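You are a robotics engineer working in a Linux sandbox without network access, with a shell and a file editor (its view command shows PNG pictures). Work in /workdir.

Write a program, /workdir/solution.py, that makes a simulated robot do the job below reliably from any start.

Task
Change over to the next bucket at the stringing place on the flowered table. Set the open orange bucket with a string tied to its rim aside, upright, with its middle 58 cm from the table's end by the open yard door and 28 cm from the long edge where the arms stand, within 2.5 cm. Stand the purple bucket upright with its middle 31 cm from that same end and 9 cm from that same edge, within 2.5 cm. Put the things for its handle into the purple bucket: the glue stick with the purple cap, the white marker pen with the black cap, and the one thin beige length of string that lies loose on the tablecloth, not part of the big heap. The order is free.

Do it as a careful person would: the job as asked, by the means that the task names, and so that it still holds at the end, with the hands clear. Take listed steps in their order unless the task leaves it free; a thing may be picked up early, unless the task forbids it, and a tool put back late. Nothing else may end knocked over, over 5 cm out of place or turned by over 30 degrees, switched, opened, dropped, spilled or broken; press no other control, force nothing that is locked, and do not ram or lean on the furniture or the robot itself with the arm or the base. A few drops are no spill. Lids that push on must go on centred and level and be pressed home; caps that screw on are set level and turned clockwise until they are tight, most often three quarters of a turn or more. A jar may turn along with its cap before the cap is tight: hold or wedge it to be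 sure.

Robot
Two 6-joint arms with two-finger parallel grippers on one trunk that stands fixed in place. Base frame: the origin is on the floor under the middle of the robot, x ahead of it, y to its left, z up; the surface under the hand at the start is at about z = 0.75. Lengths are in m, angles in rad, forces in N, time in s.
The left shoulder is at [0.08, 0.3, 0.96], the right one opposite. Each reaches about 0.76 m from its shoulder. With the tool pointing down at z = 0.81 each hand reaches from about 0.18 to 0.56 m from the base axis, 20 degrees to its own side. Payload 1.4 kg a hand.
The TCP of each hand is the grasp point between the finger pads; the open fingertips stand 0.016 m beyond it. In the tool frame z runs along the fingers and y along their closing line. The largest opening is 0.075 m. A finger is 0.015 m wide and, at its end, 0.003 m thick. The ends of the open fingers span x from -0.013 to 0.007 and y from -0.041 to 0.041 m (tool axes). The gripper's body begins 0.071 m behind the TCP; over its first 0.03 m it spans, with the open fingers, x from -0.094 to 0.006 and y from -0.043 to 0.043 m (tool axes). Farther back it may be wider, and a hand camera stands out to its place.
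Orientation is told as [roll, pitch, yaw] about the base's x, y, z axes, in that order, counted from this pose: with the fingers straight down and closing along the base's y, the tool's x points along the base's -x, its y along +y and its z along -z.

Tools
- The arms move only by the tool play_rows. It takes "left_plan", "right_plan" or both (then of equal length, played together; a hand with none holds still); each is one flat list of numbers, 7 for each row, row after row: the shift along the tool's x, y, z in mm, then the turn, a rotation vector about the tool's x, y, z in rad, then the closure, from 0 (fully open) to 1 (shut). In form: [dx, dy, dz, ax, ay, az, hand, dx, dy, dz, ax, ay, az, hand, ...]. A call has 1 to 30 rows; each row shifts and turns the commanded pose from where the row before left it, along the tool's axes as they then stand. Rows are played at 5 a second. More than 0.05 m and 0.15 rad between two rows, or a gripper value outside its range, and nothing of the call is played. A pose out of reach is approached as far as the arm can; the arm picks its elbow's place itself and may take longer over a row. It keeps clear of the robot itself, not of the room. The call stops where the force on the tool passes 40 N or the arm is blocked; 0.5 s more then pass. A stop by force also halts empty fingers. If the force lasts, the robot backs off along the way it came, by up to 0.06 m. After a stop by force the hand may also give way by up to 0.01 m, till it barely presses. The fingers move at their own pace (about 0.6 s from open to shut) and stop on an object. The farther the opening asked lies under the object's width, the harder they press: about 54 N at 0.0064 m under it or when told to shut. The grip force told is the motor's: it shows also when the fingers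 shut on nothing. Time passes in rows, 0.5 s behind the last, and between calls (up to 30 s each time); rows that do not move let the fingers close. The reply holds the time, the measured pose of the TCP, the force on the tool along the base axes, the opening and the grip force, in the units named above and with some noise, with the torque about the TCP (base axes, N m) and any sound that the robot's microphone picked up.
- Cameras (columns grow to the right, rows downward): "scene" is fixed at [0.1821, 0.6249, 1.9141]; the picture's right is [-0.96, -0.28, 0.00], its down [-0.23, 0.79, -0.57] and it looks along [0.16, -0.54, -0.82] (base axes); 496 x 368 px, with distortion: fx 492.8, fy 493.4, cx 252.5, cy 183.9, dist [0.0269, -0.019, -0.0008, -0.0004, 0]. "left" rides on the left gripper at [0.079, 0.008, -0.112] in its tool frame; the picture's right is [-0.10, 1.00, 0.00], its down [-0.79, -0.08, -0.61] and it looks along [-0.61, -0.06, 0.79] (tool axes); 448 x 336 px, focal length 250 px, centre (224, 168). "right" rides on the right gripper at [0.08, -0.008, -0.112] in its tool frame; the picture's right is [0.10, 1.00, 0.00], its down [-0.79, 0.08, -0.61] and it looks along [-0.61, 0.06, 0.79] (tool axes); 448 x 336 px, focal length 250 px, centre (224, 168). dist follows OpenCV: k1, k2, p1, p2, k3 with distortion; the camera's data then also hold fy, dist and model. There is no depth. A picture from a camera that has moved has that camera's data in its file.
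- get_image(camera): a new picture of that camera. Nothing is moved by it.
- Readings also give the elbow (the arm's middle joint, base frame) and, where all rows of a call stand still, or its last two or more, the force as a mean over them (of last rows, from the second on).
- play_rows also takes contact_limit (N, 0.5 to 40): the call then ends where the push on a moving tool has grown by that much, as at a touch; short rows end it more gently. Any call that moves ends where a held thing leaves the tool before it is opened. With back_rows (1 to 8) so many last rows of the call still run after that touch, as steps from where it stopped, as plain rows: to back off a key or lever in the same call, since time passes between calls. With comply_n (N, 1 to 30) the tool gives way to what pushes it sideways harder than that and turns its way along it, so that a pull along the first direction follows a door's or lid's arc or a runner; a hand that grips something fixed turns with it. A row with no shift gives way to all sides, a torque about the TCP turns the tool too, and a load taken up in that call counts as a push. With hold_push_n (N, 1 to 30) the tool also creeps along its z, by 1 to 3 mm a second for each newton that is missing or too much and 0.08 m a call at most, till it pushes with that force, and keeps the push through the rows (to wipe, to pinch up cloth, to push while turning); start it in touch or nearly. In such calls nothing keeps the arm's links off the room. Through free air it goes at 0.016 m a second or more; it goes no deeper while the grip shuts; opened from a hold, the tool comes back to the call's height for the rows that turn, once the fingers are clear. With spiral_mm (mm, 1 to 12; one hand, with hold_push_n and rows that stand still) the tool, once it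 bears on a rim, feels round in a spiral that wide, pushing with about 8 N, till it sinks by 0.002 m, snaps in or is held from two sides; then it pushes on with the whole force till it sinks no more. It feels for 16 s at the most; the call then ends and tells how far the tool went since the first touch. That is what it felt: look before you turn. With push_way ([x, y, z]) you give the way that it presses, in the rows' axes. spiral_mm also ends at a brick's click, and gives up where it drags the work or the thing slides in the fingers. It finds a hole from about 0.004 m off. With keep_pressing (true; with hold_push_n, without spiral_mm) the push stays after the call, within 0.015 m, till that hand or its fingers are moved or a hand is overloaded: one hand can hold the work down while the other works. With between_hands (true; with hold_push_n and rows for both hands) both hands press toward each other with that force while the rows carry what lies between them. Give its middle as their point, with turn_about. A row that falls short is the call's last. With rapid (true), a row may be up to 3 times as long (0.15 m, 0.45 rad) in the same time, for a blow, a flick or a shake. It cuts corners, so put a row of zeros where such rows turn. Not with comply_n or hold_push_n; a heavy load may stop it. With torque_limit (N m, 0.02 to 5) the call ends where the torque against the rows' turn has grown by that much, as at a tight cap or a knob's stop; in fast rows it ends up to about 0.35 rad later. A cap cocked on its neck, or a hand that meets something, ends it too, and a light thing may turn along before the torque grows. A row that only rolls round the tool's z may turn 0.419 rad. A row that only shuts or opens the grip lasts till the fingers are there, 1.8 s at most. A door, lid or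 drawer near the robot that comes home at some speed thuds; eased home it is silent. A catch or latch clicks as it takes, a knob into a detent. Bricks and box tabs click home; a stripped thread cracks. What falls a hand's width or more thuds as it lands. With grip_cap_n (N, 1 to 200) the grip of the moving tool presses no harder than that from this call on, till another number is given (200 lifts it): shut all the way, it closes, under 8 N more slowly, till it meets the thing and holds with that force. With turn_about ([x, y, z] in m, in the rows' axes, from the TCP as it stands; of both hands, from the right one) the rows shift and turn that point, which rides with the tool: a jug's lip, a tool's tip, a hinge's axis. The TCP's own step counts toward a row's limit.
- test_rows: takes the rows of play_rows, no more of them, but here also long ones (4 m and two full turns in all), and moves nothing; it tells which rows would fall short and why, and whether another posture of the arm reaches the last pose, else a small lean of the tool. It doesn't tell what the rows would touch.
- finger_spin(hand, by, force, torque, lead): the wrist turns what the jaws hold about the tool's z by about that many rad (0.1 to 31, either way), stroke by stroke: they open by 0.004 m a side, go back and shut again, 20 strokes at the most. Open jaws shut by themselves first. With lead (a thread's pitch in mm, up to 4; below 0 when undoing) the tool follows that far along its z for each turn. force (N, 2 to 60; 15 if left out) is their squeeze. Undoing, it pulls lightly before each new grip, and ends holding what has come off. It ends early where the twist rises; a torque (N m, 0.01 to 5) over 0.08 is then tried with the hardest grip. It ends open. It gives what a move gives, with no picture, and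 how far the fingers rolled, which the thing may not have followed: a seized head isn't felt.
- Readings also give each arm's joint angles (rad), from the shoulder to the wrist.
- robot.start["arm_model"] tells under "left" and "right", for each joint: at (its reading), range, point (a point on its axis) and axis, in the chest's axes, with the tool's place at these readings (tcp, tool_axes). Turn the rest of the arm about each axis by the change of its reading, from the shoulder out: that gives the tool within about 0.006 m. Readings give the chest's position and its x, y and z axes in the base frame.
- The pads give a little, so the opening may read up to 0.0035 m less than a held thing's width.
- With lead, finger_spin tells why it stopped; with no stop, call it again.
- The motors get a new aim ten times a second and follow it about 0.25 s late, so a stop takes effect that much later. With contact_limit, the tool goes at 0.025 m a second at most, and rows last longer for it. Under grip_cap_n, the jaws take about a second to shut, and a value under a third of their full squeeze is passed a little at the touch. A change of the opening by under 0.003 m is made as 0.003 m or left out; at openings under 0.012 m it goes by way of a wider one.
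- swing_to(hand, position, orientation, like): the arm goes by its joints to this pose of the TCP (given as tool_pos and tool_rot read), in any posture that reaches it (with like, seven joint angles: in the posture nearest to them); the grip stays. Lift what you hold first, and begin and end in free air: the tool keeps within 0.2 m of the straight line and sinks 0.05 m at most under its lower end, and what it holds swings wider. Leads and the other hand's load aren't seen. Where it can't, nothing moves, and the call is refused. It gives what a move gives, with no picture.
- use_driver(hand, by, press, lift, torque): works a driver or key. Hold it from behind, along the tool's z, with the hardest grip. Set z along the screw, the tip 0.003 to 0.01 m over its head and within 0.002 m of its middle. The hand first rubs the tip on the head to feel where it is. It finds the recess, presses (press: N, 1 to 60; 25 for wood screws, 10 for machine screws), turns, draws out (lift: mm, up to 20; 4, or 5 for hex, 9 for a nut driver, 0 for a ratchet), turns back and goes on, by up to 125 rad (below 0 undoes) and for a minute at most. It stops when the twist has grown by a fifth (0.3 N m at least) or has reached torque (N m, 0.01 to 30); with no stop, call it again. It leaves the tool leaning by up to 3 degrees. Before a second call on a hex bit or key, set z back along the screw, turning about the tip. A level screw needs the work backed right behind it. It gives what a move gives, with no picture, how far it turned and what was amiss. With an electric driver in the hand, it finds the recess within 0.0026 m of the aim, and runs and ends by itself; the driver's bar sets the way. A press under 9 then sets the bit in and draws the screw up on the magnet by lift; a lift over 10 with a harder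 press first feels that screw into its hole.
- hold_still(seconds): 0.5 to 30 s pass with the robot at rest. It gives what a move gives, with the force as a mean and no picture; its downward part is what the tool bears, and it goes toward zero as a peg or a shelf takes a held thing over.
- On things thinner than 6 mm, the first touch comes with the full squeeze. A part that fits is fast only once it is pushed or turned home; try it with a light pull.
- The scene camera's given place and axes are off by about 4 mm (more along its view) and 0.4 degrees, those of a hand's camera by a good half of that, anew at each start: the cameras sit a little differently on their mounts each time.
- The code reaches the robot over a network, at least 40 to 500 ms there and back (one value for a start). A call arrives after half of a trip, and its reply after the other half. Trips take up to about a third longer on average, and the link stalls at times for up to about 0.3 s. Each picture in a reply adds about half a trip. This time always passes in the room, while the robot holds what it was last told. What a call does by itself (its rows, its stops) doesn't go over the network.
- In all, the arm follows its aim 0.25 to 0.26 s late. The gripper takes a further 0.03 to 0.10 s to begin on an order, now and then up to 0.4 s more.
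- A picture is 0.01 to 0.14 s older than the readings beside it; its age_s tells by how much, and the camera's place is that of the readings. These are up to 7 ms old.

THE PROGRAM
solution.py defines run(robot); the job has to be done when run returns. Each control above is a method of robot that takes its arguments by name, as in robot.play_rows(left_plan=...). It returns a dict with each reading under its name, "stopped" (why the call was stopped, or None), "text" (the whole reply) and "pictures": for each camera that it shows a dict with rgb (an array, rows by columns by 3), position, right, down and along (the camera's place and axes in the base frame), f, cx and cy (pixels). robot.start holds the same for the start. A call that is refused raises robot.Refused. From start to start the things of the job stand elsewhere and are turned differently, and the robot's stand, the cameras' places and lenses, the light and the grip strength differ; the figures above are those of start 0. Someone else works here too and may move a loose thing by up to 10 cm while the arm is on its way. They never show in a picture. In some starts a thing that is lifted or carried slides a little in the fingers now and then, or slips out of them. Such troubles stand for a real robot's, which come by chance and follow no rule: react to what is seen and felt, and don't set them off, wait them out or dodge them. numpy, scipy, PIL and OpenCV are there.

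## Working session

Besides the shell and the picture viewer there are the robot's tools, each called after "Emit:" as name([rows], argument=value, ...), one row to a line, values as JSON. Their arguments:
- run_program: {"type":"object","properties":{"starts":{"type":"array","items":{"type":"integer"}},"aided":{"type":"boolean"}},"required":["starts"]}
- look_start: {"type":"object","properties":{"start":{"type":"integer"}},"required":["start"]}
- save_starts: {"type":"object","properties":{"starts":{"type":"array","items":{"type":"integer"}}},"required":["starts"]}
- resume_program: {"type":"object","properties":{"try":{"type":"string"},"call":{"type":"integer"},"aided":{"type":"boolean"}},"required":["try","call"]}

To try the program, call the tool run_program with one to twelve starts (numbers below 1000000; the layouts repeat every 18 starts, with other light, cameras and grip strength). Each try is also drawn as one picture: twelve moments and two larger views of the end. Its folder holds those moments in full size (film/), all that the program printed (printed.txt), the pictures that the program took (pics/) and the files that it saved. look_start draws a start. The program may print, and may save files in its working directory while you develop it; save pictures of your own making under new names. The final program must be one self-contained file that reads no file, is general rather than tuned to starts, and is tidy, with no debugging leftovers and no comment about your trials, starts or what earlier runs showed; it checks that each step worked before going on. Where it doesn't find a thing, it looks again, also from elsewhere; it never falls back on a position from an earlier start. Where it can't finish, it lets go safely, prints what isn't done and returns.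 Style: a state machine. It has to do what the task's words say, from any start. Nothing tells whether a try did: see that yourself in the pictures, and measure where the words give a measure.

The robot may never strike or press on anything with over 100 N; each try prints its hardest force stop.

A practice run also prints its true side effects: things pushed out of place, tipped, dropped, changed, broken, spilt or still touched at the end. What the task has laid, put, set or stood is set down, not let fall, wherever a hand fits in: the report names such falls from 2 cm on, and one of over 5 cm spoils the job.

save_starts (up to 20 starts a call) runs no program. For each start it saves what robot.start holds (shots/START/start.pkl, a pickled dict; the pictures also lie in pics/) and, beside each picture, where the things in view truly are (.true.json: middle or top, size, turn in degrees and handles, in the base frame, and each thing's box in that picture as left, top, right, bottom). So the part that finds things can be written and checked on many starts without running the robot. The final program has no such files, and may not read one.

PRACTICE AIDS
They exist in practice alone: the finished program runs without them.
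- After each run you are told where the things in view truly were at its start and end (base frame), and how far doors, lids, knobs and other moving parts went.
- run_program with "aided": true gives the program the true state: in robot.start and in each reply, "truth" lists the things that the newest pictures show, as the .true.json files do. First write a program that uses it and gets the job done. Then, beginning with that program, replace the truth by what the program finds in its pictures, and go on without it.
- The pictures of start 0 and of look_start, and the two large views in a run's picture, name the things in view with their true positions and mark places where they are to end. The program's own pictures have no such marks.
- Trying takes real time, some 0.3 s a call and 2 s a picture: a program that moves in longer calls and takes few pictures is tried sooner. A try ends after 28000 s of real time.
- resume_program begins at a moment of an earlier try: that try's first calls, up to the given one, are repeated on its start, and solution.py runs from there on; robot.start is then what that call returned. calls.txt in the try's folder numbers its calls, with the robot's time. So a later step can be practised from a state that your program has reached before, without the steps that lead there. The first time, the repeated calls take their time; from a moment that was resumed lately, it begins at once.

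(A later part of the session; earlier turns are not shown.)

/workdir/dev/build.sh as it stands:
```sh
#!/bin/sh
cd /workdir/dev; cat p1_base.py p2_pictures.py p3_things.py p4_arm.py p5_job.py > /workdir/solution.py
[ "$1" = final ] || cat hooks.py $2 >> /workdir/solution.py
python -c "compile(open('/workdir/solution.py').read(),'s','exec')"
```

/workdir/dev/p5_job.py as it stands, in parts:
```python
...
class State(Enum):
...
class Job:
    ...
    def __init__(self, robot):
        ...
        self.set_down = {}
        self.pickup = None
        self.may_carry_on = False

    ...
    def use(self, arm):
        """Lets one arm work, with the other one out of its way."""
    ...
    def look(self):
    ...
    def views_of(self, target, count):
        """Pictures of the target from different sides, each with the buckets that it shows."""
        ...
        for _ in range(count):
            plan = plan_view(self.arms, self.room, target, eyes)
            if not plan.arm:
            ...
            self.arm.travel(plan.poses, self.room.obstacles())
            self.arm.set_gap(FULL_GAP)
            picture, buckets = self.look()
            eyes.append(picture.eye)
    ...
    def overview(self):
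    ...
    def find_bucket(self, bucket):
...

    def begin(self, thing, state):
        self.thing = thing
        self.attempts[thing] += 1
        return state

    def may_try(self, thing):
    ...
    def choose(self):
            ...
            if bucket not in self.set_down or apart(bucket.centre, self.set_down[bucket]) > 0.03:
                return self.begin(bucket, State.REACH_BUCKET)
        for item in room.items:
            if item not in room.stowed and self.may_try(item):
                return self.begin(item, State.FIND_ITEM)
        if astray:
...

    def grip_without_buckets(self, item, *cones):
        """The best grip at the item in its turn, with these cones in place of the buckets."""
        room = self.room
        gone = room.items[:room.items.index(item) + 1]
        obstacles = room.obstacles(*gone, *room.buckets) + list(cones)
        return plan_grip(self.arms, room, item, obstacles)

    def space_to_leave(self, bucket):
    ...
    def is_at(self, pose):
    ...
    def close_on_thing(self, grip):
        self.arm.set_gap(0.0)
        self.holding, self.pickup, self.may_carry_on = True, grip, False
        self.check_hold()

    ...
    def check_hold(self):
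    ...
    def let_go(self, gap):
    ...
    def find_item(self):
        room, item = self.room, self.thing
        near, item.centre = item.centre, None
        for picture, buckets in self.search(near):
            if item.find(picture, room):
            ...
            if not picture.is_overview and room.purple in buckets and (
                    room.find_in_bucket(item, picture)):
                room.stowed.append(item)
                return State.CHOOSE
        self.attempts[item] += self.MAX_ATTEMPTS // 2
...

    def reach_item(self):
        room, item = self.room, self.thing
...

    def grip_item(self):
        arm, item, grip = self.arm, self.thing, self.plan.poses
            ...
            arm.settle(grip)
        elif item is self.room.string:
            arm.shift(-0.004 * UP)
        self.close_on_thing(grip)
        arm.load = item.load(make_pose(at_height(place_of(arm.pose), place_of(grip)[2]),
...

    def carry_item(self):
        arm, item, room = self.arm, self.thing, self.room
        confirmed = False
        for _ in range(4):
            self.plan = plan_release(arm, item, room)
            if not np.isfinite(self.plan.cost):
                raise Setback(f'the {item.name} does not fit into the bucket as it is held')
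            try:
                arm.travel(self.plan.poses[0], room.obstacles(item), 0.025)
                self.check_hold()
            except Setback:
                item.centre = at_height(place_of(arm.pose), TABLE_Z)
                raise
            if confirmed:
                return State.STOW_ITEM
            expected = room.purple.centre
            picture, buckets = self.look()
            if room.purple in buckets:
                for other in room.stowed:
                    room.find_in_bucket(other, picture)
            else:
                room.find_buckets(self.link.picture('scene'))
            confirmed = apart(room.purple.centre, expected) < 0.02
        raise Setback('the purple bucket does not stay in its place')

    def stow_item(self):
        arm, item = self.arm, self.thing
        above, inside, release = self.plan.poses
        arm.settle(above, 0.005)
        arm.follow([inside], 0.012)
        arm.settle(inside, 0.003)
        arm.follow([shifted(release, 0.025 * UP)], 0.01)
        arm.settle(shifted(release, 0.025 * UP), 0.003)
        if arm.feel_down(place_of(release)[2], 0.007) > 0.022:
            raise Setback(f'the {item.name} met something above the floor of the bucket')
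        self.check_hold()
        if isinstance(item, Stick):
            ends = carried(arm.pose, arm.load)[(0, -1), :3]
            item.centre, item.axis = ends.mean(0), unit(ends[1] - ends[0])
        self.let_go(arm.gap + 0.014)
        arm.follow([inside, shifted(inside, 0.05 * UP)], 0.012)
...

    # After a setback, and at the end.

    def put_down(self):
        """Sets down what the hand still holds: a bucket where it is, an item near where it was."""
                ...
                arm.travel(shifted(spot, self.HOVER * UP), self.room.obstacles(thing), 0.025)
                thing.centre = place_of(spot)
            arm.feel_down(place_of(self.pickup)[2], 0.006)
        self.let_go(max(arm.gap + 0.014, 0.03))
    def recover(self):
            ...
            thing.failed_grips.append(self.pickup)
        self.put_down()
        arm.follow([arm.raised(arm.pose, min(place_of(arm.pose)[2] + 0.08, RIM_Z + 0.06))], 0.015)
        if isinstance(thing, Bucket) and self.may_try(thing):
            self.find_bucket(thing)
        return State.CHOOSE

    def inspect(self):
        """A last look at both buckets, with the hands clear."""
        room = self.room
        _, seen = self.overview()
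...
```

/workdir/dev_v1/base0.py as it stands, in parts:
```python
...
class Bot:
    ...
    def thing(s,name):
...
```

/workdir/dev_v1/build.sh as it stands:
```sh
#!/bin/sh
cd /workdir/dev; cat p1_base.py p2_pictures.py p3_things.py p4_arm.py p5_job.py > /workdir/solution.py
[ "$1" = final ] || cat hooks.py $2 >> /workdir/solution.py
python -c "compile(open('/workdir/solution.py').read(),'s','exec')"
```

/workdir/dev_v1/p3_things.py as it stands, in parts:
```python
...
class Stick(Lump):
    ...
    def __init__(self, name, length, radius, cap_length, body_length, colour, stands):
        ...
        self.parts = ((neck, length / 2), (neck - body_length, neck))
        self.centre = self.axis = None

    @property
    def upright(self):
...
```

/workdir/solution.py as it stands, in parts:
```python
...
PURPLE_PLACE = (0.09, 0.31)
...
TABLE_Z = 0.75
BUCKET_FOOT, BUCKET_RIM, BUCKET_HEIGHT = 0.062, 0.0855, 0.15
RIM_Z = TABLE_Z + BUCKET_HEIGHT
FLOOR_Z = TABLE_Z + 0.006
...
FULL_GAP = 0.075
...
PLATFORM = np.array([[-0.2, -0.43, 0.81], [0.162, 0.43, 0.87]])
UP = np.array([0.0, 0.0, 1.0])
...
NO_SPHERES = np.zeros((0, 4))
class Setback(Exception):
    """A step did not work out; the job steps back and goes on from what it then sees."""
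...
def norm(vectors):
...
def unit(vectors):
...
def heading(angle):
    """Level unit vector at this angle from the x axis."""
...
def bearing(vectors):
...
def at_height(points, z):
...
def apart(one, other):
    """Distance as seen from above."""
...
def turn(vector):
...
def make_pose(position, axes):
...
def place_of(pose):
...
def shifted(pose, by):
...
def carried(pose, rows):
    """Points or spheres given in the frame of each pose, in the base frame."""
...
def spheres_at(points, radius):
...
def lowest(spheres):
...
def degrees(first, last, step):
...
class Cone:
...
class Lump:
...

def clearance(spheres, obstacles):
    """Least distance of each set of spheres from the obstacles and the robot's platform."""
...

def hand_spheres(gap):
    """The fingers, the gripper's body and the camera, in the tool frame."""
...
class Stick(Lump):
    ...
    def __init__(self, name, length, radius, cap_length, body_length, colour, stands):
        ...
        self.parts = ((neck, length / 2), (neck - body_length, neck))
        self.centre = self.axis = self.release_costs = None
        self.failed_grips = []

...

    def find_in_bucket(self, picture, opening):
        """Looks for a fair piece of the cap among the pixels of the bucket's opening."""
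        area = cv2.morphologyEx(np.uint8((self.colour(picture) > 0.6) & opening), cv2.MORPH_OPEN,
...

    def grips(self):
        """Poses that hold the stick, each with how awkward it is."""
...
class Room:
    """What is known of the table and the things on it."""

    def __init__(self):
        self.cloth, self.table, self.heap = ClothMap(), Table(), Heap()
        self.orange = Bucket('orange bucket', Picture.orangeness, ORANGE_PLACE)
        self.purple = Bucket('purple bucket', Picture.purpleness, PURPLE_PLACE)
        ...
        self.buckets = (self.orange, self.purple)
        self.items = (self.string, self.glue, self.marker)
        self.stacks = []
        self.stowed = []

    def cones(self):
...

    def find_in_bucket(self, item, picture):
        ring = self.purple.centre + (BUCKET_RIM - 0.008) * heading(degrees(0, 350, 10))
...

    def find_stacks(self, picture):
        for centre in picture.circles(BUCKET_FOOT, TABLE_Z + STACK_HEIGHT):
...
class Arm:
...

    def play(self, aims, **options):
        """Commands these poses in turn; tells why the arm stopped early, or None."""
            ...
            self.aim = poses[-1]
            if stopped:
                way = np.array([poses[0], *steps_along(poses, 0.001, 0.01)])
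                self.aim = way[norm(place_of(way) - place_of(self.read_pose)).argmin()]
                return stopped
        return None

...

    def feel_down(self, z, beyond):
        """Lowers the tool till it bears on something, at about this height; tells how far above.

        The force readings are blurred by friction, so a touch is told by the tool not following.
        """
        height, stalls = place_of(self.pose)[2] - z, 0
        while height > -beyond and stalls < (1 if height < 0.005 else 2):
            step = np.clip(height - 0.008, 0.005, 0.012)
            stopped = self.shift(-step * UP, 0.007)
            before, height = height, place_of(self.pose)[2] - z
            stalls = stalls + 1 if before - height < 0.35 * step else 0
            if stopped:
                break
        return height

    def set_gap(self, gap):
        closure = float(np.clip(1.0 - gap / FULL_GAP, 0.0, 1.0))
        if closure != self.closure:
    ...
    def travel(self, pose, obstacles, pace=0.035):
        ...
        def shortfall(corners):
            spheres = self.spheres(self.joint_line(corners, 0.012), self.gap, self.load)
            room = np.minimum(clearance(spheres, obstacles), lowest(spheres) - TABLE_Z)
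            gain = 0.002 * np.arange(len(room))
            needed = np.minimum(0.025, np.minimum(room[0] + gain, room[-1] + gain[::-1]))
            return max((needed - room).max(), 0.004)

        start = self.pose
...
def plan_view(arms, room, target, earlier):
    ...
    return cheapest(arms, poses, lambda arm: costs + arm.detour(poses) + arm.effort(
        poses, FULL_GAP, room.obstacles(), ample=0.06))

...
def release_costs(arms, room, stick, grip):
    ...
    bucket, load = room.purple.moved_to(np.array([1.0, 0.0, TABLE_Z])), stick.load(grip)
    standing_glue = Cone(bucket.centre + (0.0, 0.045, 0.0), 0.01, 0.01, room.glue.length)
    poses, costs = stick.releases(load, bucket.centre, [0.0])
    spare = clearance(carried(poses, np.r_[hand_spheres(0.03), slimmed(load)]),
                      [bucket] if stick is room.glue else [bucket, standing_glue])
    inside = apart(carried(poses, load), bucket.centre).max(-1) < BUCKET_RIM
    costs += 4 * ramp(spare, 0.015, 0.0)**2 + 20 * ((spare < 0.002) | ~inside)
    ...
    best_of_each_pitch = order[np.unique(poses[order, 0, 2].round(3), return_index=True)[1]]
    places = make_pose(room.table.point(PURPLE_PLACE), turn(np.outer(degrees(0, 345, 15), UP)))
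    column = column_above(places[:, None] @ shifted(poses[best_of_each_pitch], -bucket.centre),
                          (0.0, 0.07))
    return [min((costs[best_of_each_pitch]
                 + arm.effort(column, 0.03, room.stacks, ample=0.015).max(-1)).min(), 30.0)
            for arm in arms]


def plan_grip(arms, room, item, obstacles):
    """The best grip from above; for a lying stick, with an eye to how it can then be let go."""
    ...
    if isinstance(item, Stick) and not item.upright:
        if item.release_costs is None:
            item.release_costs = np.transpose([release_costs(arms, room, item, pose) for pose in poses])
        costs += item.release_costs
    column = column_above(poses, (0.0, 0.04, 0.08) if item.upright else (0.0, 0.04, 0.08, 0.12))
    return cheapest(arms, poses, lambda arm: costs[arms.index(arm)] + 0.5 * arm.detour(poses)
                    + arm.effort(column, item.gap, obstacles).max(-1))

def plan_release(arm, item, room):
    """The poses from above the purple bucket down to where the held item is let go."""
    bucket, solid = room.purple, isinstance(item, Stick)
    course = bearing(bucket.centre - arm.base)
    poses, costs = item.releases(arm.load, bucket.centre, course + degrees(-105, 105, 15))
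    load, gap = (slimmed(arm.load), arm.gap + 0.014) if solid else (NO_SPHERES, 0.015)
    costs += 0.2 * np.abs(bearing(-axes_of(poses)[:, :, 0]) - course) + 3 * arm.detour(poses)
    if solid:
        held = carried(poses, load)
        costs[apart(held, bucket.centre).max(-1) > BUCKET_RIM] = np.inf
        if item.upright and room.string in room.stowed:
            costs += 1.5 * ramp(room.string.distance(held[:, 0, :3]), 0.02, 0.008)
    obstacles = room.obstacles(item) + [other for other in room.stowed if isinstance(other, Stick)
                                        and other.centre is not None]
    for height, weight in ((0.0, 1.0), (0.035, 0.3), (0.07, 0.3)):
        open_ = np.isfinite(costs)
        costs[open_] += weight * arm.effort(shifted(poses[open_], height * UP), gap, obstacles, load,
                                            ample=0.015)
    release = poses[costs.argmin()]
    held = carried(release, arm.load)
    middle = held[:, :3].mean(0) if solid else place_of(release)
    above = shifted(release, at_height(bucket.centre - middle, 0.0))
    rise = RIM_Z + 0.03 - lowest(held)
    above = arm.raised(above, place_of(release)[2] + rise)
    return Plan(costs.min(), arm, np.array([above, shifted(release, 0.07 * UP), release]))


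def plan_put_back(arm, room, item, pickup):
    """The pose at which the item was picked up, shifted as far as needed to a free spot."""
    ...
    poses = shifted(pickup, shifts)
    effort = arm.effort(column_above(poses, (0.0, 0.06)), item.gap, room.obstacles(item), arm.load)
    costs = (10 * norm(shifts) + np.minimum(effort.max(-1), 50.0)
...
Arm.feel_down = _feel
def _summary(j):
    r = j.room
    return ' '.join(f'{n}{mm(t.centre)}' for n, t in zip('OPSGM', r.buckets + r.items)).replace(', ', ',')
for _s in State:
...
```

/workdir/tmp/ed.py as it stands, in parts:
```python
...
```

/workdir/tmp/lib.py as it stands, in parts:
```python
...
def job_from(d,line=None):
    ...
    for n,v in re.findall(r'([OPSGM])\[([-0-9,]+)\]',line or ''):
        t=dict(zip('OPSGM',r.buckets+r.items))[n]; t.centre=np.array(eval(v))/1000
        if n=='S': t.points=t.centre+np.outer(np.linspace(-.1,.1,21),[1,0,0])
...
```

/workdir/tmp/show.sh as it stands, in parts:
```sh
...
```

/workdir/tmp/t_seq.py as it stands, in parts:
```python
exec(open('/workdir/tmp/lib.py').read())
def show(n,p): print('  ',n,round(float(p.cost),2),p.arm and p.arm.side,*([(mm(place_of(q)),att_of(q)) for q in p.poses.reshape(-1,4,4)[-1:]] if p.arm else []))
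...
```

```bash
cd /workdir; tmp/show.sh 010_start1 "^REACH_BUCKET" 78 170
```

```text
REACH_BUCKET orange bucket t 82.5
  pic 8 right O[295,10,826]t0 P[490,50,825]t0 G[263,-231,798]t0 M[270,-130,759]t0 S[287,321,751]
   at [235,-53,949] [-36.7,0.2,11.3] err [-9,8,7] [3.5,-2.5,-2.2] ('new',[-1,0,0],0.1)
    O[290,8] P[486,45] S[266,304] G[256,-233,798] M[266,-133,759] cpu 7.6
   plan 0.09 right ([234,-52,887],[-36.7,-0.0,11.0]) ([478,-198,887],[-77.5,-0.0,11.0])
GRIP_BUCKET orange bucket t 98.7
   feel -7 at [234,-52,880] 42/2.6 31/1.8 19/1.0 8/2.4 2/1.8 -3/1.8 -7/1.6
   gap 0.0034
CARRY_BUCKET orange bucket t 112.9
   gap 0.0034
SET_BUCKET_DOWN orange bucket t 119.8
   feel 0 at [479,-197,887] 17/1.0 9/1.7 4/0.8 0/2.1 0/4.6
  pic 9 right O[563,-186,826]t0 P[490,50,825]t0 G[263,-231,798]t0 M[270,-130,759]t0 S[287,321,751]
   at [478,-197,936] [-77.3,-0.0,9.8] err [-3,-2,7] [1.3,-4.1,-2.1] ('new',[0,0,0],0.1)
    O[560,-188] P[486,45] S[266,304] G[256,-233,798] M[266,-133,759] cpu 0.7
REACH_BUCKET purple bucket t 128.8
  pic 10 right O[563,-186,826]t0 P[490,50,825]t0 G[263,-231,798]t0 M[270,-130,759]t0 S[287,321,751]
   at [419,1,948] [-51.0,-0.1,11.2] err [-7,5,7] [3.0,-3.0,-2.2] ('new',[0,0,-1],0.1)
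    O[560,-188] P[485,48] S[266,304] G[256,-233,798] M[266,-133,759] cpu 3.5
   plan 0.13 right ([416,4,887],[-50.7,-0.0,11.0]) ([236,63,887],[-27.1,-0.0,11.0])
GRIP_BUCKET purple bucket t 132.8
   feel -4 at [416,5,883] 45/1.7 35/2.3 24/0.9 12/2.7 6/1.2 2/0.6 -4/2.2
   gap 0.003
CARRY_BUCKET purple bucket t 146.7
   gap 0.003
SET_BUCKET_DOWN purple bucket t 152.9
   feel 1 at [234,63,888] 17/2.2 9/1.5 3/0.4 1/3.2 1/6.3
  pic 11 right O[563,-186,826]t0 P[286,132,825]t0 G[263,-231,798]t0 M[270,-130,759]t0 S[287,321,751]
   at [234,63,938] [-27.0,-0.2,9.9] err [-13,11,5] [3.9,-1.7,-2.2] ('new',[-1,1,-1],0.1)
    O[560,-188] P[280,132] S[266,304] G[256,-233,798] M[266,-133,759] cpu 0.7
FIND_ITEM loose string t 161.9
  pic 12 left O[563,-186,826]t0 P[286,132,825]t0 G[263,-231,798]t0 M[270,-130,759]t0 S[287,321,751]
   at [289,329,912] [59.7,-14.1,-0.7] err [-9,-3,4] [0.3,1.5,-2.1] ('new',[3,1,-1],0.1)
    O[560,-188] P[280,132] S[266,304] G[256,-233,798] M[266,-133,759] cpu 1.5
REACH_ITEM loose string t 170.5
  pic 13 left O[563,-186,826]t0 P[286,132,825]t0 G[263,-231,798]t0 M[270,-130,759]t0 S[287,321,751]
   at [256,310,865] [-69.4,19.9,-0.6] err [-8,-1,2] [1.1,1.3,-1.7] ('new',[-2,1,0],0.2)
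    O[560,-188] P[280,132] S[266,304] G[256,-233,798] M[266,-133,759] cpu 1.4
   plan 1.78 left ([258,308,766],[-69.9,20.0,0.0])
GRIP_ITEM loose string t 184.9
   feel 3 at [258,307,769] 24/2.4 13/2.6 8/1.7 4/6.7 3/16.4
  stop: stopped in row 1 (left hand): the force on the tool passed its limit at 40 N (the readings are from after the stop) None
  pic 14 left O[563,-186,826]t0 P[286,132,825]t0 G[263,-231,798]t0 M[270,-130,759]t0 S[288,320,751]
   at [259,310,905] [-68.8,19.9,-0.6] err [-8,-1,2] [1.1,1.3,-1.7] ('new',[0,0,0],0.0)
   gap 0.0
CARRY_ITEM loose string t 195.7
  pic 15 left O[563,-186,826]t0 P[286,132,825]t0 G[263,-231,798]t0 M[270,-130,759]t0 S[288,320,751]
   at [287,133,1068] [-51.8,8.1,2.3] err [-4,3,4] [2.4,0.2,-1.8] ('new',[1,-1,0],0.4)
   plan 1.33 left ([279,130,1056],[-37.7,8.0,0.0]) ([248,155,796],[-37.7,-0.0,0.0])
   gap 0.0
STOW_ITEM loose string t 205.1
  !! STOW_ITEM: the left arm does not get to its pose
RECOVER loose string t 209.8
    O[560,-188] P[279,130] S[266,304] G[256,-233,798] M[266,-133,759] cpu 0.0
CARRY_ITEM loose string t 209.8
  pic 16 left O[563,-186,826]t0 P[286,132,825]t0 G[263,-231,798]t0 M[270,-130,759]t0 S[288,320,751]
   at [295,136,1071] [-66.3,6.5,4.3] err [-3,3,4] [2.5,0.2,-1.9] ('new',[1,0,0],0.2)
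   plan 1.38 left ([280,130,1056],[-52.9,7.7,2.1]) ([255,162,796],[-52.8,-0.0,0.0])
   gap 0.0
STOW_ITEM loose string t 217.0
  !! STOW_ITEM: the left arm does not get to its pose
RECOVER loose string t 222.9
   feel 21 at [346,317,787] 87/-0.3 81/3.3 69/1.4 56/2.8 45/2.2 34/2.8 26/8.1 24/17.6 21/28.1
    O[560,-188] P[280,130] S[258,308,766] G[256,-233,798] M[266,-133,759] cpu 0.1
FIND_ITEM loose string t 240.1
  pic 17 left O[563,-186,826]t0 P[402,326,826]t1 G[263,-231,798]t0 M[270,-130,759]t0 S[350,360,751]
   at [325,315,955] [-121.1,-7.1,1.6] err [-7,-2,3] [1.9,1.7,-2.0] ('new',[0,-1,0],0.1)
    O[560,-188] P[280,130] S[257,352] G[256,-233,798] M[266,-133,759] cpu 1.0
REACH_ITEM loose string t 244.2
  pic 18 left O[563,-186,826]t0 P[402,326,826]t1 G[263,-231,798]t0 M[270,-130,759]t0 S[350,360,751]
   at [352,317,956] [-109.1,-9.1,3.1] err [-7,-2,5] [1.9,1.6,-2.0] ('new',[0,0,1],0.2)
  pic 19 left O[563,-186,826]t0 P[425,333,849]t42 G[263,-231,798]t0 M[270,-130,759]t0 S[425,364,752]
   at [331,351,869] [-67.0,-10.5,5.7] err [-7,-2,6] [1.6,1.9,-2.0] ('new',[0,0,-1],0.1)
    O[560,-188] P[280,130] S[257,352] G[256,-233,798] M[266,-133,759] cpu 2.7
   plan 0.52 left ([257,352,766],[-4.9,-10.0,0.0])
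  !! REACH_ITEM: the loose string is not where it was seen
```

```bash
cd /workdir; tmp/show.sh 010_start4 "^STOW_ITEM glue" 36; grep feel runs/010_start4/dbg.txt | cut -c1-150
```

```text
STOW_ITEM glue stick t 243.9
   feel 3 at [389,115,846] 23/-3.1 19/1.0 12/0.6 9/1.5 5/1.4 3/2.8 3/6.0
CHECK_ITEM glue stick t 259.7
  pic 17 left O[580,-139,826]t0 P[389,131,825]t0 G[394,130,807]t0 M[370,-130,759]t0 S[365,141,760]
   at [395,165,958] [89.8,-14.7,-0.3] err [0,0,0] [0.0,1.5,1.9] ('new',[1,1,1],0.2)
FIND_ITEM marker pen t 269.3
  pic 18 right O[580,-139,826]t0 P[389,131,825]t0 G[394,130,807]t0 M[370,-130,759]t0 S[365,141,760]
   at [373,-163,922] [-60.1,-14.4,0.2] err [-3,-4,2] [0.6,-2.5,2.6] ('new',[1,-1,0],0.2)
    O[576,-143] P[386,127] S[390,296] G[393,128,804] M[368,-134,759] cpu 1.9
REACH_ITEM marker pen t 278.1
  pic 19 left O[580,-139,826]t0 P[389,131,825]t0 G[394,130,807]t0 M[370,-130,759]t0 S[365,141,760]
   at [349,-133,866] [-1.7,34.7,-0.1] err [-2,2,-3] [-0.1,0.8,1.4] ('new',[-2,1,-3],0.4)
  pic 20 left O[580,-139,826]t0 P[389,131,825]t0 G[394,130,807]t0 M[370,-130,759]t0 S[365,141,760]
   at [322,-129,859] [-180.0,-24.9,-1.1] err [1,7,-5] [0.6,0.6,1.8] ('new',[2,2,-2],0.3)
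  pic 21 left O[580,-139,826]t0 P[389,131,825]t0 G[394,130,807]t0 M[370,-130,759]t0 S[365,141,760]
   at [348,-134,866] [-2.5,34.8,0.6] err [-1,2,-5] [0.2,0.9,1.4] ('new',[-1,-2,0],0.2)
    O[576,-143] P[386,127] S[390,296] G[393,128,804] M[368,-133,759] cpu 3.0
   plan 2.38 left ([351,-132,766],[-1.5,35.0,-0.0])
GRIP_ITEM marker pen t 321.1
   feel 2 at [353,-135,768] 23/-0.8 18/3.3 8/1.1 3/1.4 2/4.1
   gap 0.0156
CARRY_ITEM marker pen t 331.4
  pic 22 left O[580,-139,826]t0 P[389,131,825]t0 G[394,130,807]t0 M[394,128,982]t45 S[365,141,760]
   at [391,121,995] [76.0,-9.5,-0.1] err [-1,-1,-3] [0.4,1.9,1.7] NOREG
   plan 22.2 left ([386,123,998],[77.1,-10.0,0.0]) ([389,134,869],[77.1,-10.0,0.0])
   gap 0.0153
STOW_ITEM marker pen t 355.4
   feel -9 at [392,135,861] 24/0.1 13/1.7 9/1.2 3/1.3 -2/1.3 -5/2.5 -9/2.1
CHECK_ITEM marker pen t 372.6
  pic 23 left O[580,-139,826]t0 P[389,131,825]t0 G[378,119,772]t90 M[398,129,783]t15 S[363,140,760]
   at [395,152,955] [89.4,-14.7,0.4] err [-1,-1,-3] [0.1,2.1,1.7] NOREG
INSPECT marker pen t 376.1
  pic 24 scene O[580,-139,826]t0 P[389,131,825]t0 G[378,119,772]t90 M[398,129,783]t15 S[363,140,760]
    O[579,-142] P[390,128] S[390,296] G[393,128,804] M[392,140,846] cpu 0.7
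FINISH marker pen t 380.0
   feel -8 at [349, -38, 879] 42/2.4 30/1.2 18/2.1 7/2.2 3/1.4 -2/1.9 -8/1.5
   feel 0 at [500, -159, 887] 18/1.7 9/1.2 2/1.6 1/2.6 0/3.8
   feel -5 at [512, 73, 882] 44/2.1 33/1.7 20/0.5 9/0.5 7/0.8 2/1.8 -1/-0.1 -5/0.6
   feel -1 at [311, 157, 886] 20/1.3 9/0.5 4/1.7 -1/2.3 -1/6.9
   feel 2 at [390, 295, 768] 25/1.7 13/1.7 8/1.9 3/2.5 2/8.0
   feel -7 at [353, 146, 789] 24/0.6 13/1.4 8/3.0 3/2.3 -2/1.5 -7/1.4
   feel -2 at [380, -178, 831] 39/0.6 28/1.7 17/1.6 8/3.4 3/2.0 -2/1.7
   feel 3 at [389, 115, 846] 23/-3.1 19/1.0 12/0.6 9/1.5 5/1.4 3/2.8 3/6.0
   feel 2 at [353, -135, 768] 23/-0.8 18/3.3 8/1.1 3/1.4 2/4.1
   feel -9 at [392, 135, 861] 24/0.1 13/1.7 9/1.2 3/1.3 -2/1.3 -5/2.5 -9/2.1
```

```bash
cd /workdir; python - <<'E'
exec(open('tmp/ed.py').read())
def block(f,a,b,new):
    s=open(f).read(); i=s.index(a); j=s.index(b,i+1) if b else len(s); open(f,'w').write(s[:i]+new+s[j:])
block(p1,'def clearance(','def hand_spheres','''def clearances(spheres, obstacles):
    """Distance of each sphere from the obstacles and the robot's platform."""
    points = spheres[..., :3]
    least = norm(points - np.clip(points, *PLATFORM))
    for obstacle in obstacles:
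        least = np.minimum(least, obstacle.distance(points))
    return least - spheres[..., 3]


def clearance(spheres, obstacles):
    return clearances(spheres, obstacles).min(-1)


''')
# things
block(p3,'''    def find_in_bucket(self, picture, opening):
        """Looks for a fair piece''','    def grips(self):','''    def pixels(self, picture, opening):
        """The pixels of the cap within a bucket's opening, if they make a fair piece of it."""
        area = cv2.morphologyEx(np.uint8((self.colour(picture) > 0.6) & opening), cv2.MORPH_OPEN,
                                np.ones((5, 5)))
        return np.argwhere(area) if area.sum() > 100 else ()

''')
block(p3,'''    def find_in_bucket(self, picture, opening):
        """Looks for a fair length''','    def grips(self):','''    def pixels(self, picture, opening):
        """The pixels of thread within a bucket's opening, if they make a fair length of it."""
        area = picture.threads() & opening
        return np.argwhere(area) if area.sum() > 60 else ()

''')
sub(p3,'self.items = (self.string, self.glue, self.marker)','self.items = (self.string, self.marker, self.glue)')
sub(p3,'''        self.stowed = []
''','''        self.stowed = {}
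''')
sub(p3,'''    """What is known of the table and the things on it."""
''','''    """What is known of the table and the things on it.

    stowed holds, for each item in the purple bucket, its spheres from the bucket's centre.
    """
''')
block(p3,'    def find_in_bucket(self, item, picture):','    def find_stacks','''    def contents(self, centre, *items):
        """What is in the purple bucket of these items, if it stands at this centre."""
        return [Lump(self.stowed[item] + (*centre, 0.0)) for item in items if item in self.stowed]

    def find_in_bucket(self, item, picture, released=NO_SPHERES):
        """Notes the item as stowed if it shows in the purple bucket; released tells its place."""
        centre = self.purple.centre
        ring = centre + (BUCKET_RIM - 0.008) * heading(degrees(0, 350, 10))
        opening = (picture.outline(at_height(ring, RIM_Z))[0] > 0) & picture.valid
        pixels = item.pixels(picture, opening)
        if len(pixels):
            seen = picture.hit(picture.rays(pixels[::len(pixels) // 30, ::-1]), FLOOR_Z)
            sunk = spheres_at(at_height(released, FLOOR_Z + 0.02), released[:, 3])
            spheres = np.r_[released, sunk] if len(released) else spheres_at(seen, 0.002)
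            self.stowed[item] = spheres - (*centre, 0.0)
        return len(pixels) > 0

    def name_bucket(self, picture, centre):
        """Which bucket has its rim here, by its colour or else by its place, and how doubtfully."""
        sight = unit(at_height(centre, RIM_Z) - picture.eye)
        if self.table.corner is not None and self.table.inset(centre) < 0.02 or any(
                apart(picture.hit(sight, TABLE_Z + stack.height), stack.centre) < 0.04
                for stack in self.stacks):
            return None, np.inf
        shares = [bucket.moved_to(centre).wall_share(picture, bucket.colour(picture))
                  for bucket in self.buckets]
        distances = [0.12 if bucket.centre is None else apart(bucket.centre, centre)
                     for bucket in self.buckets]
        nearest = self.buckets[np.argmin(distances)]
        if min(distances) < 0.03:
            return nearest, 0
        if max(shares) > 0.1 + 2 * min(shares):
            plain_view = sight[2] < -0.75 or picture.is_overview
            coloured = np.argmax(shares)
            known = self.buckets[coloured].centre is not None
            if plain_view or known and distances[coloured] < 0.13:
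                return self.buckets[coloured], 1
        elif min(distances) < 0.115 or sight[2] < -0.9:
            return nearest, 2
        return None, np.inf

    def find_buckets(self, picture):
        """Notes the buckets that the picture shows, and tells which."""
        named = [(*self.name_bucket(picture, centre), centre)
                 for centre in picture.circles(BUCKET_RIM, RIM_Z)]
        seen = []
        for bucket, _, centre in sorted(named, key=lambda entry: entry[1]):
            if bucket is not None and bucket not in seen:
                bucket.centre = centre
                seen.append(bucket)
        return seen

''')
sub(p3,'self.centre = self.axis = self.release_costs = None\n','self.centre = self.axis = None\n        self.release_costs = {}\n')
# arm
sub(p4,'''            if stopped:
                way = np.array([poses[0], *steps_along(poses, 0.001, 0.01)])
                self.aim = way[norm(place_of(way) - place_of(self.read_pose)).argmin()]
                return stopped
''','''            if stopped:
                self.aim = self.read_pose
                return stopped
''')
s=open(p4).read(); s=s.replace(', **options)',')'); open(p4,'w').write(s)
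block(p4,'    def feel_down(','    def set_gap','''    def feel_down(self, z, beyond):
        """Lowers the tool till it bears on something, at about this height; tells how far above.

        Friction blurs the force readings, so a touch is also told by the tool not following.
        """
        height, stalls, pushes = place_of(self.pose)[2] - z, 0, []
        while height > -beyond and stalls < (1 if height < 0.005 else 2):
            step = np.clip(height - 0.008, 0.004, 0.012)
            stopped = self.shift(-step * UP, 0.007)
            before, height = height, place_of(self.pose)[2] - z
            stalls = stalls + 1 if before - height < 0.35 * step else 0
            pushes.append(self.link.readings[f'{self.side}_force'][2])
            if stopped or pushes[-1] > np.median(pushes[:3]) + 5.0:
                break
        return height

''')
sub(p4,'''            room = np.minimum(clearance(spheres, obstacles), lowest(spheres) - TABLE_Z)
            gain = 0.002 * np.arange(len(room))
            needed = np.minimum(0.025, np.minimum(room[0] + gain, room[-1] + gain[::-1]))
            return max((needed - room).max(), 0.004)
''','''            room = np.minimum(clearances(spheres, obstacles),
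                              spheres[..., 2] - spheres[..., 3] - TABLE_Z)
            gain = 0.002 * np.arange(len(room))[:, None]
            needed = np.minimum(0.025, np.minimum(room[0] + gain, room[-1] + gain[::-1]))
            return (np.maximum(needed - room - 0.003, 0.0).max(-1)**2).sum() + 1e-7 * len(room)
''')
sub(p4,'''        poses, FULL_GAP, room.obstacles(), ample=0.06))''','''        poses, FULL_GAP, room.obstacles(), arm.load, ample=0.06))''')
sub(p4,'''    standing_glue = Cone(bucket.centre + (0.0, 0.045, 0.0), 0.01, 0.01, room.glue.length)
''','')
sub(p4,'''    spare = clearance(carried(poses, np.r_[hand_spheres(0.03), slimmed(load)]),
                      [bucket] if stick is room.glue else [bucket, standing_glue])
''','''    spare = clearance(carried(poses, np.r_[hand_spheres(0.03), slimmed(load)]), [bucket])
''')
sub(p4,'''    places = make_pose(room.table.point(PURPLE_PLACE), turn(np.outer(degrees(0, 345, 15), UP)))
''','''    place = room.table.point(PURPLE_PLACE)
    obstacles = room.stacks + room.contents(place, room.glue, room.marker)
    places = make_pose(place, turn(np.outer(degrees(0, 345, 15), UP)))
''')
sub(p4,'''    return [min((costs[best_of_each_pitch]
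                 + arm.effort(column, 0.03, room.stacks, ample=0.015).max(-1)).min(), 30.0)
            for arm in arms]
''','''    efforts = [arm.effort(column, 0.03, obstacles, slimmed(load), 0.015).max(-1) for arm in arms]
    return np.minimum((costs[best_of_each_pitch] + efforts).min((1, 2)), 30.0)
''')
sub(p4,'def plan_grip(arms, room, item, obstacles):','def plan_grip(arms, room, item, obstacles, inertia=0.5):')
sub(p4,'''        if item.release_costs is None:
            item.release_costs = np.transpose([release_costs(arms, room, item, pose) for pose in poses])
        costs += item.release_costs
''','''        company = room.glue in room.stowed or room.marker in room.stowed
        if company not in item.release_costs:
            item.release_costs[company] = [release_costs(arms, room, item, pose) for pose in poses]
        costs += np.transpose(item.release_costs[company])
''')
sub(p4,'+ 0.5 * arm.detour(poses)','+ inertia * arm.detour(poses)')
block(p4,'def plan_release(','def plan_put_back','''def plan_release(arm, item, room):
    """The poses from above the purple bucket down to where the held item is let go."""
    bucket, solid = room.purple, isinstance(item, Stick)
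    course = bearing(bucket.centre - arm.base)
    poses, costs = item.releases(arm.load, bucket.centre, course + degrees(-105, 105, 15))
    load, gap = (slimmed(arm.load), arm.gap + 0.014) if solid else (NO_SPHERES, 0.015)
    if solid:
        held = carried(poses, load)
        costs[apart(held, bucket.centre).max(-1) > BUCKET_RIM] = np.inf
        for string in room.contents(bucket.centre, room.string) if item.upright else ():
            costs += ramp(string.distance(held[:, 0, :3]), 0.018, 0.008)
    obstacles = room.obstacles() + room.contents(bucket.centre, room.glue, room.marker)
    for height, weight in ((0.0, 1.0), (0.035, 0.3), (0.07, 0.3)):
        open_ = np.isfinite(costs)
        costs[open_] += weight * arm.effort(shifted(poses[open_], height * UP), gap, obstacles, load,
                                            ample=0.015)
    best = (costs + 2 * arm.detour(poses)).argmin()
    release = poses[best]
    held = carried(release, arm.load)
    middle = held[:, :3].mean(0) if solid else place_of(release)
    above = shifted(release, at_height(bucket.centre - middle, 0.0))
    above = arm.raised(above, place_of(release)[2] + RIM_Z + 0.03 - lowest(held))
    return Plan(costs[best], arm, np.array([above, shifted(release, 0.07 * UP), release]))


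''')
sub(p4,'def plan_put_back(arm, room, item, pickup):','def plan_put_back(arm, room, item, pickup):')
sub(p4,'item.gap, room.obstacles(item), arm.load)','item.gap, room.obstacles(item), arm.load)')
# job
sub(p5,'''            plan = plan_view(self.arms, self.room, target, eyes)''','''            plan = plan_view([self.arm] if self.holding else self.arms, self.room, target, eyes)''')
sub(p5,'''            self.arm.set_gap(FULL_GAP)
            picture, buckets''','''            if not self.holding:
                self.arm.set_gap(FULL_GAP)
            picture, buckets''')
sub(p5,'''        """The best grip at the item in its turn, with these cones in place of the buckets."""
        room = self.room
        gone = room.items[:room.items.index(item) + 1]
        obstacles = room.obstacles(*gone, *room.buckets) + list(cones)
        return plan_grip(self.arms, room, item, obstacles)
''','''        """The best grip at the item if only these of the things that can be moved were there."""
        room = self.room
        obstacles = room.obstacles(*room.items, *room.buckets) + list(things)
        return plan_grip(self.arms, room, item, obstacles)
''')
s=open(p5).read(); s=s.replace('grip_without_buckets(self, item, *cones)','grip_among(self, item, *things)').replace('grip_without_buckets','grip_among'); open(p5,'w').write(s)
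block(p5,'    def reach_item(self):','    def grip_item','''    def hindrance(self, item):
        """A bucket or another item that had better be taken out of the way of the item's grip."""
        free = self.grip_among(item)
        for other in filter(self.may_try, (*self.room.buckets, *self.room.loose_items())):
            if other not in (item, self.room.string) and self.attempts[item, other] < 2:
                if self.grip_among(item, other).cost > free.cost + 2.0:
                    self.attempts[item, other] += 1
                    return other
        return None

    def reach_item(self):
        room, item = self.room, self.thing
        for looks in range(4):
            self.plan = plan_grip(self.arms, room, item, room.obstacles(item), 4.0 if looks else 0.5)
            hover = self.plan.arm and shifted(self.plan.poses, self.HOVER * UP)
            if looks and self.plan.arm and self.is_at(hover):
                return State.GRIP_ITEM
            other = self.hindrance(item)
            if other is not None:
                return self.begin(other)
            if not self.plan.arm:
                raise Setback(f'there is no room to grip the {item.name}')
            self.use(self.plan.arm)
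            self.arm.travel(shifted(hover, 0.0 if item.upright else 0.04 * UP), room.obstacles())
            self.arm.set_gap(item.gap)
            picture, _ = self.look()
            if not (item.find(picture, room, partly=True) or item.find(picture, room)):
                raise Setback(f'the {item.name} is not where it was seen')
            if not item.upright:
                self.arm.follow([hover])
        raise Setback(f'the {item.name} does not stay in its place')

''')
sub(p5,'''    def begin(self, thing, state):
        self.thing = thing
        self.attempts[thing] += 1
        return state
''','''    def begin(self, thing):
        self.thing = thing
        self.attempts[thing] += 1
        return State.REACH_BUCKET if isinstance(thing, Bucket) else State.FIND_ITEM
''')
s=open(p5).read(); s=s.replace(', State.REACH_BUCKET)',')').replace(', State.FIND_ITEM)',')'); open(p5,'w').write(s)
sub(p5,'''        elif item is self.room.string:
            arm.shift(-0.004 * UP)
''','')
sub(p5,'''        self.may_carry_on = True
''','''        item.centre, self.may_carry_on = None, True
''')
block(p5,'    def carry_item(self):','    # After a setback','''    def carry_item(self):
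        arm, item, room = self.arm, self.thing, self.room
        confirmed = False
        for _ in range(4):
            self.plan = plan_release(arm, item, room)
            if self.plan.cost > 8 + 3 * len(item.failed_grips):
                self.may_carry_on = False
                raise Setback(f'the {item.name} can not be set into the bucket as it is held')
            arm.travel(self.plan.poses[0], room.obstacles(), 0.025)
            self.check_hold()
            if confirmed:
                return State.STOW_ITEM
            expected = room.purple.centre
            if not (room.purple in self.look()[1]
                    or room.purple in room.find_buckets(self.link.picture('scene'))
                    or any(room.purple in seen for _, seen in self.views_of(expected, 2))):
                self.may_carry_on, self.lost = False, room.purple
                raise Setback('the purple bucket is not where it was seen')
            confirmed = apart(room.purple.centre, expected) < 0.02
        raise Setback('the purple bucket does not stay in its place')

    def stow_item(self):
        arm, item = self.arm, self.thing
        above, inside, release = self.plan.poses
        arm.settle(above, 0.005)
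        arm.follow([inside], 0.012)
        arm.settle(inside, 0.003)
        arm.follow([shifted(release, 0.025 * UP)], 0.01)
        arm.settle(shifted(release, 0.025 * UP), 0.003)
        if arm.feel_down(place_of(release)[2], 0.007) > 0.02:
            raise Setback(f'the {item.name} met something above the floor of the bucket')
        self.check_hold()
        self.released = carried(arm.pose, arm.load) if isinstance(item, Stick) else NO_SPHERES
        self.let_go(arm.gap + 0.014)
        arm.follow([inside, shifted(inside, 0.05 * UP)], 0.012)
        return State.CHECK_ITEM

    def check_item(self):
        room, item = self.room, self.thing
        for picture, buckets in self.views_of(at_height(room.purple.centre, FLOOR_Z), 3):
            if room.purple in buckets and room.find_in_bucket(item, picture, self.released):
                return State.CHOOSE
        raise Setback(f'the {item.name} is not seen in the bucket')

''')
sub(p5,'''                    room.find_in_bucket(item, picture)):
                room.stowed.append(item)
''','''                    room.find_in_bucket(item, picture)):
''')
sub(p5,'''        near, item.centre = item.centre, None
''','''        near = self.last_place.get(item) if item.centre is None else item.centre
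        item.centre = None
''')
sub(p5,'''                thing.centre = place_of(spot)
''','')
sub(p5,'''        self.put_down()
        arm.follow([arm.raised(arm.pose, min(place_of(arm.pose)[2] + 0.08, RIM_Z + 0.06))], 0.015)
        if isinstance(thing, Bucket) and self.may_try(thing):
            self.find_bucket(thing)
        return State.CHOOSE
''','''        self.put_down()
        self.last_place[thing] = at_height(place_of(arm.pose), TABLE_Z)
        arm.follow([arm.raised(arm.pose, min(place_of(arm.pose)[2] + 0.08, RIM_Z + 0.06))], 0.015)
        self.overview()
        lost, self.lost = self.lost or thing, None
        if isinstance(lost, Bucket) and self.may_try(lost):
            self.find_bucket(lost)
        return State.CHOOSE
''')
sub(p5,"        self.pickup = None\n","        self.pickup = self.lost = None\n        self.released = NO_SPHERES\n        self.last_place = {}\n")
sub(hk,"for n, t in zip('OPSGM', r.buckets + r.items)","for n, t in zip('OPSMG', r.buckets + r.items)")
sub(hk,"def _summary(j):","""def _fb(self, picture, _f=Room.find_buckets):
    r = _f(self, picture); _dbg.write('   sees ' + ''.join(b.name[0] for b in r) + '|'); return r
Room.find_buckets = _fb
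def _summary(j):""")
sub('/workdir/tmp/lib.py',"'OPSGM',r.buckets","'OPSMG',r.buckets")
E
grep -n "self.overview()" dev/p5_job.py; sh dev/build.sh; python -m pyflakes solution.py 2>/dev/null | head
```

```text
100:        yield self.overview()
404:        self.overview()
413:        _, seen = self.overview()
```

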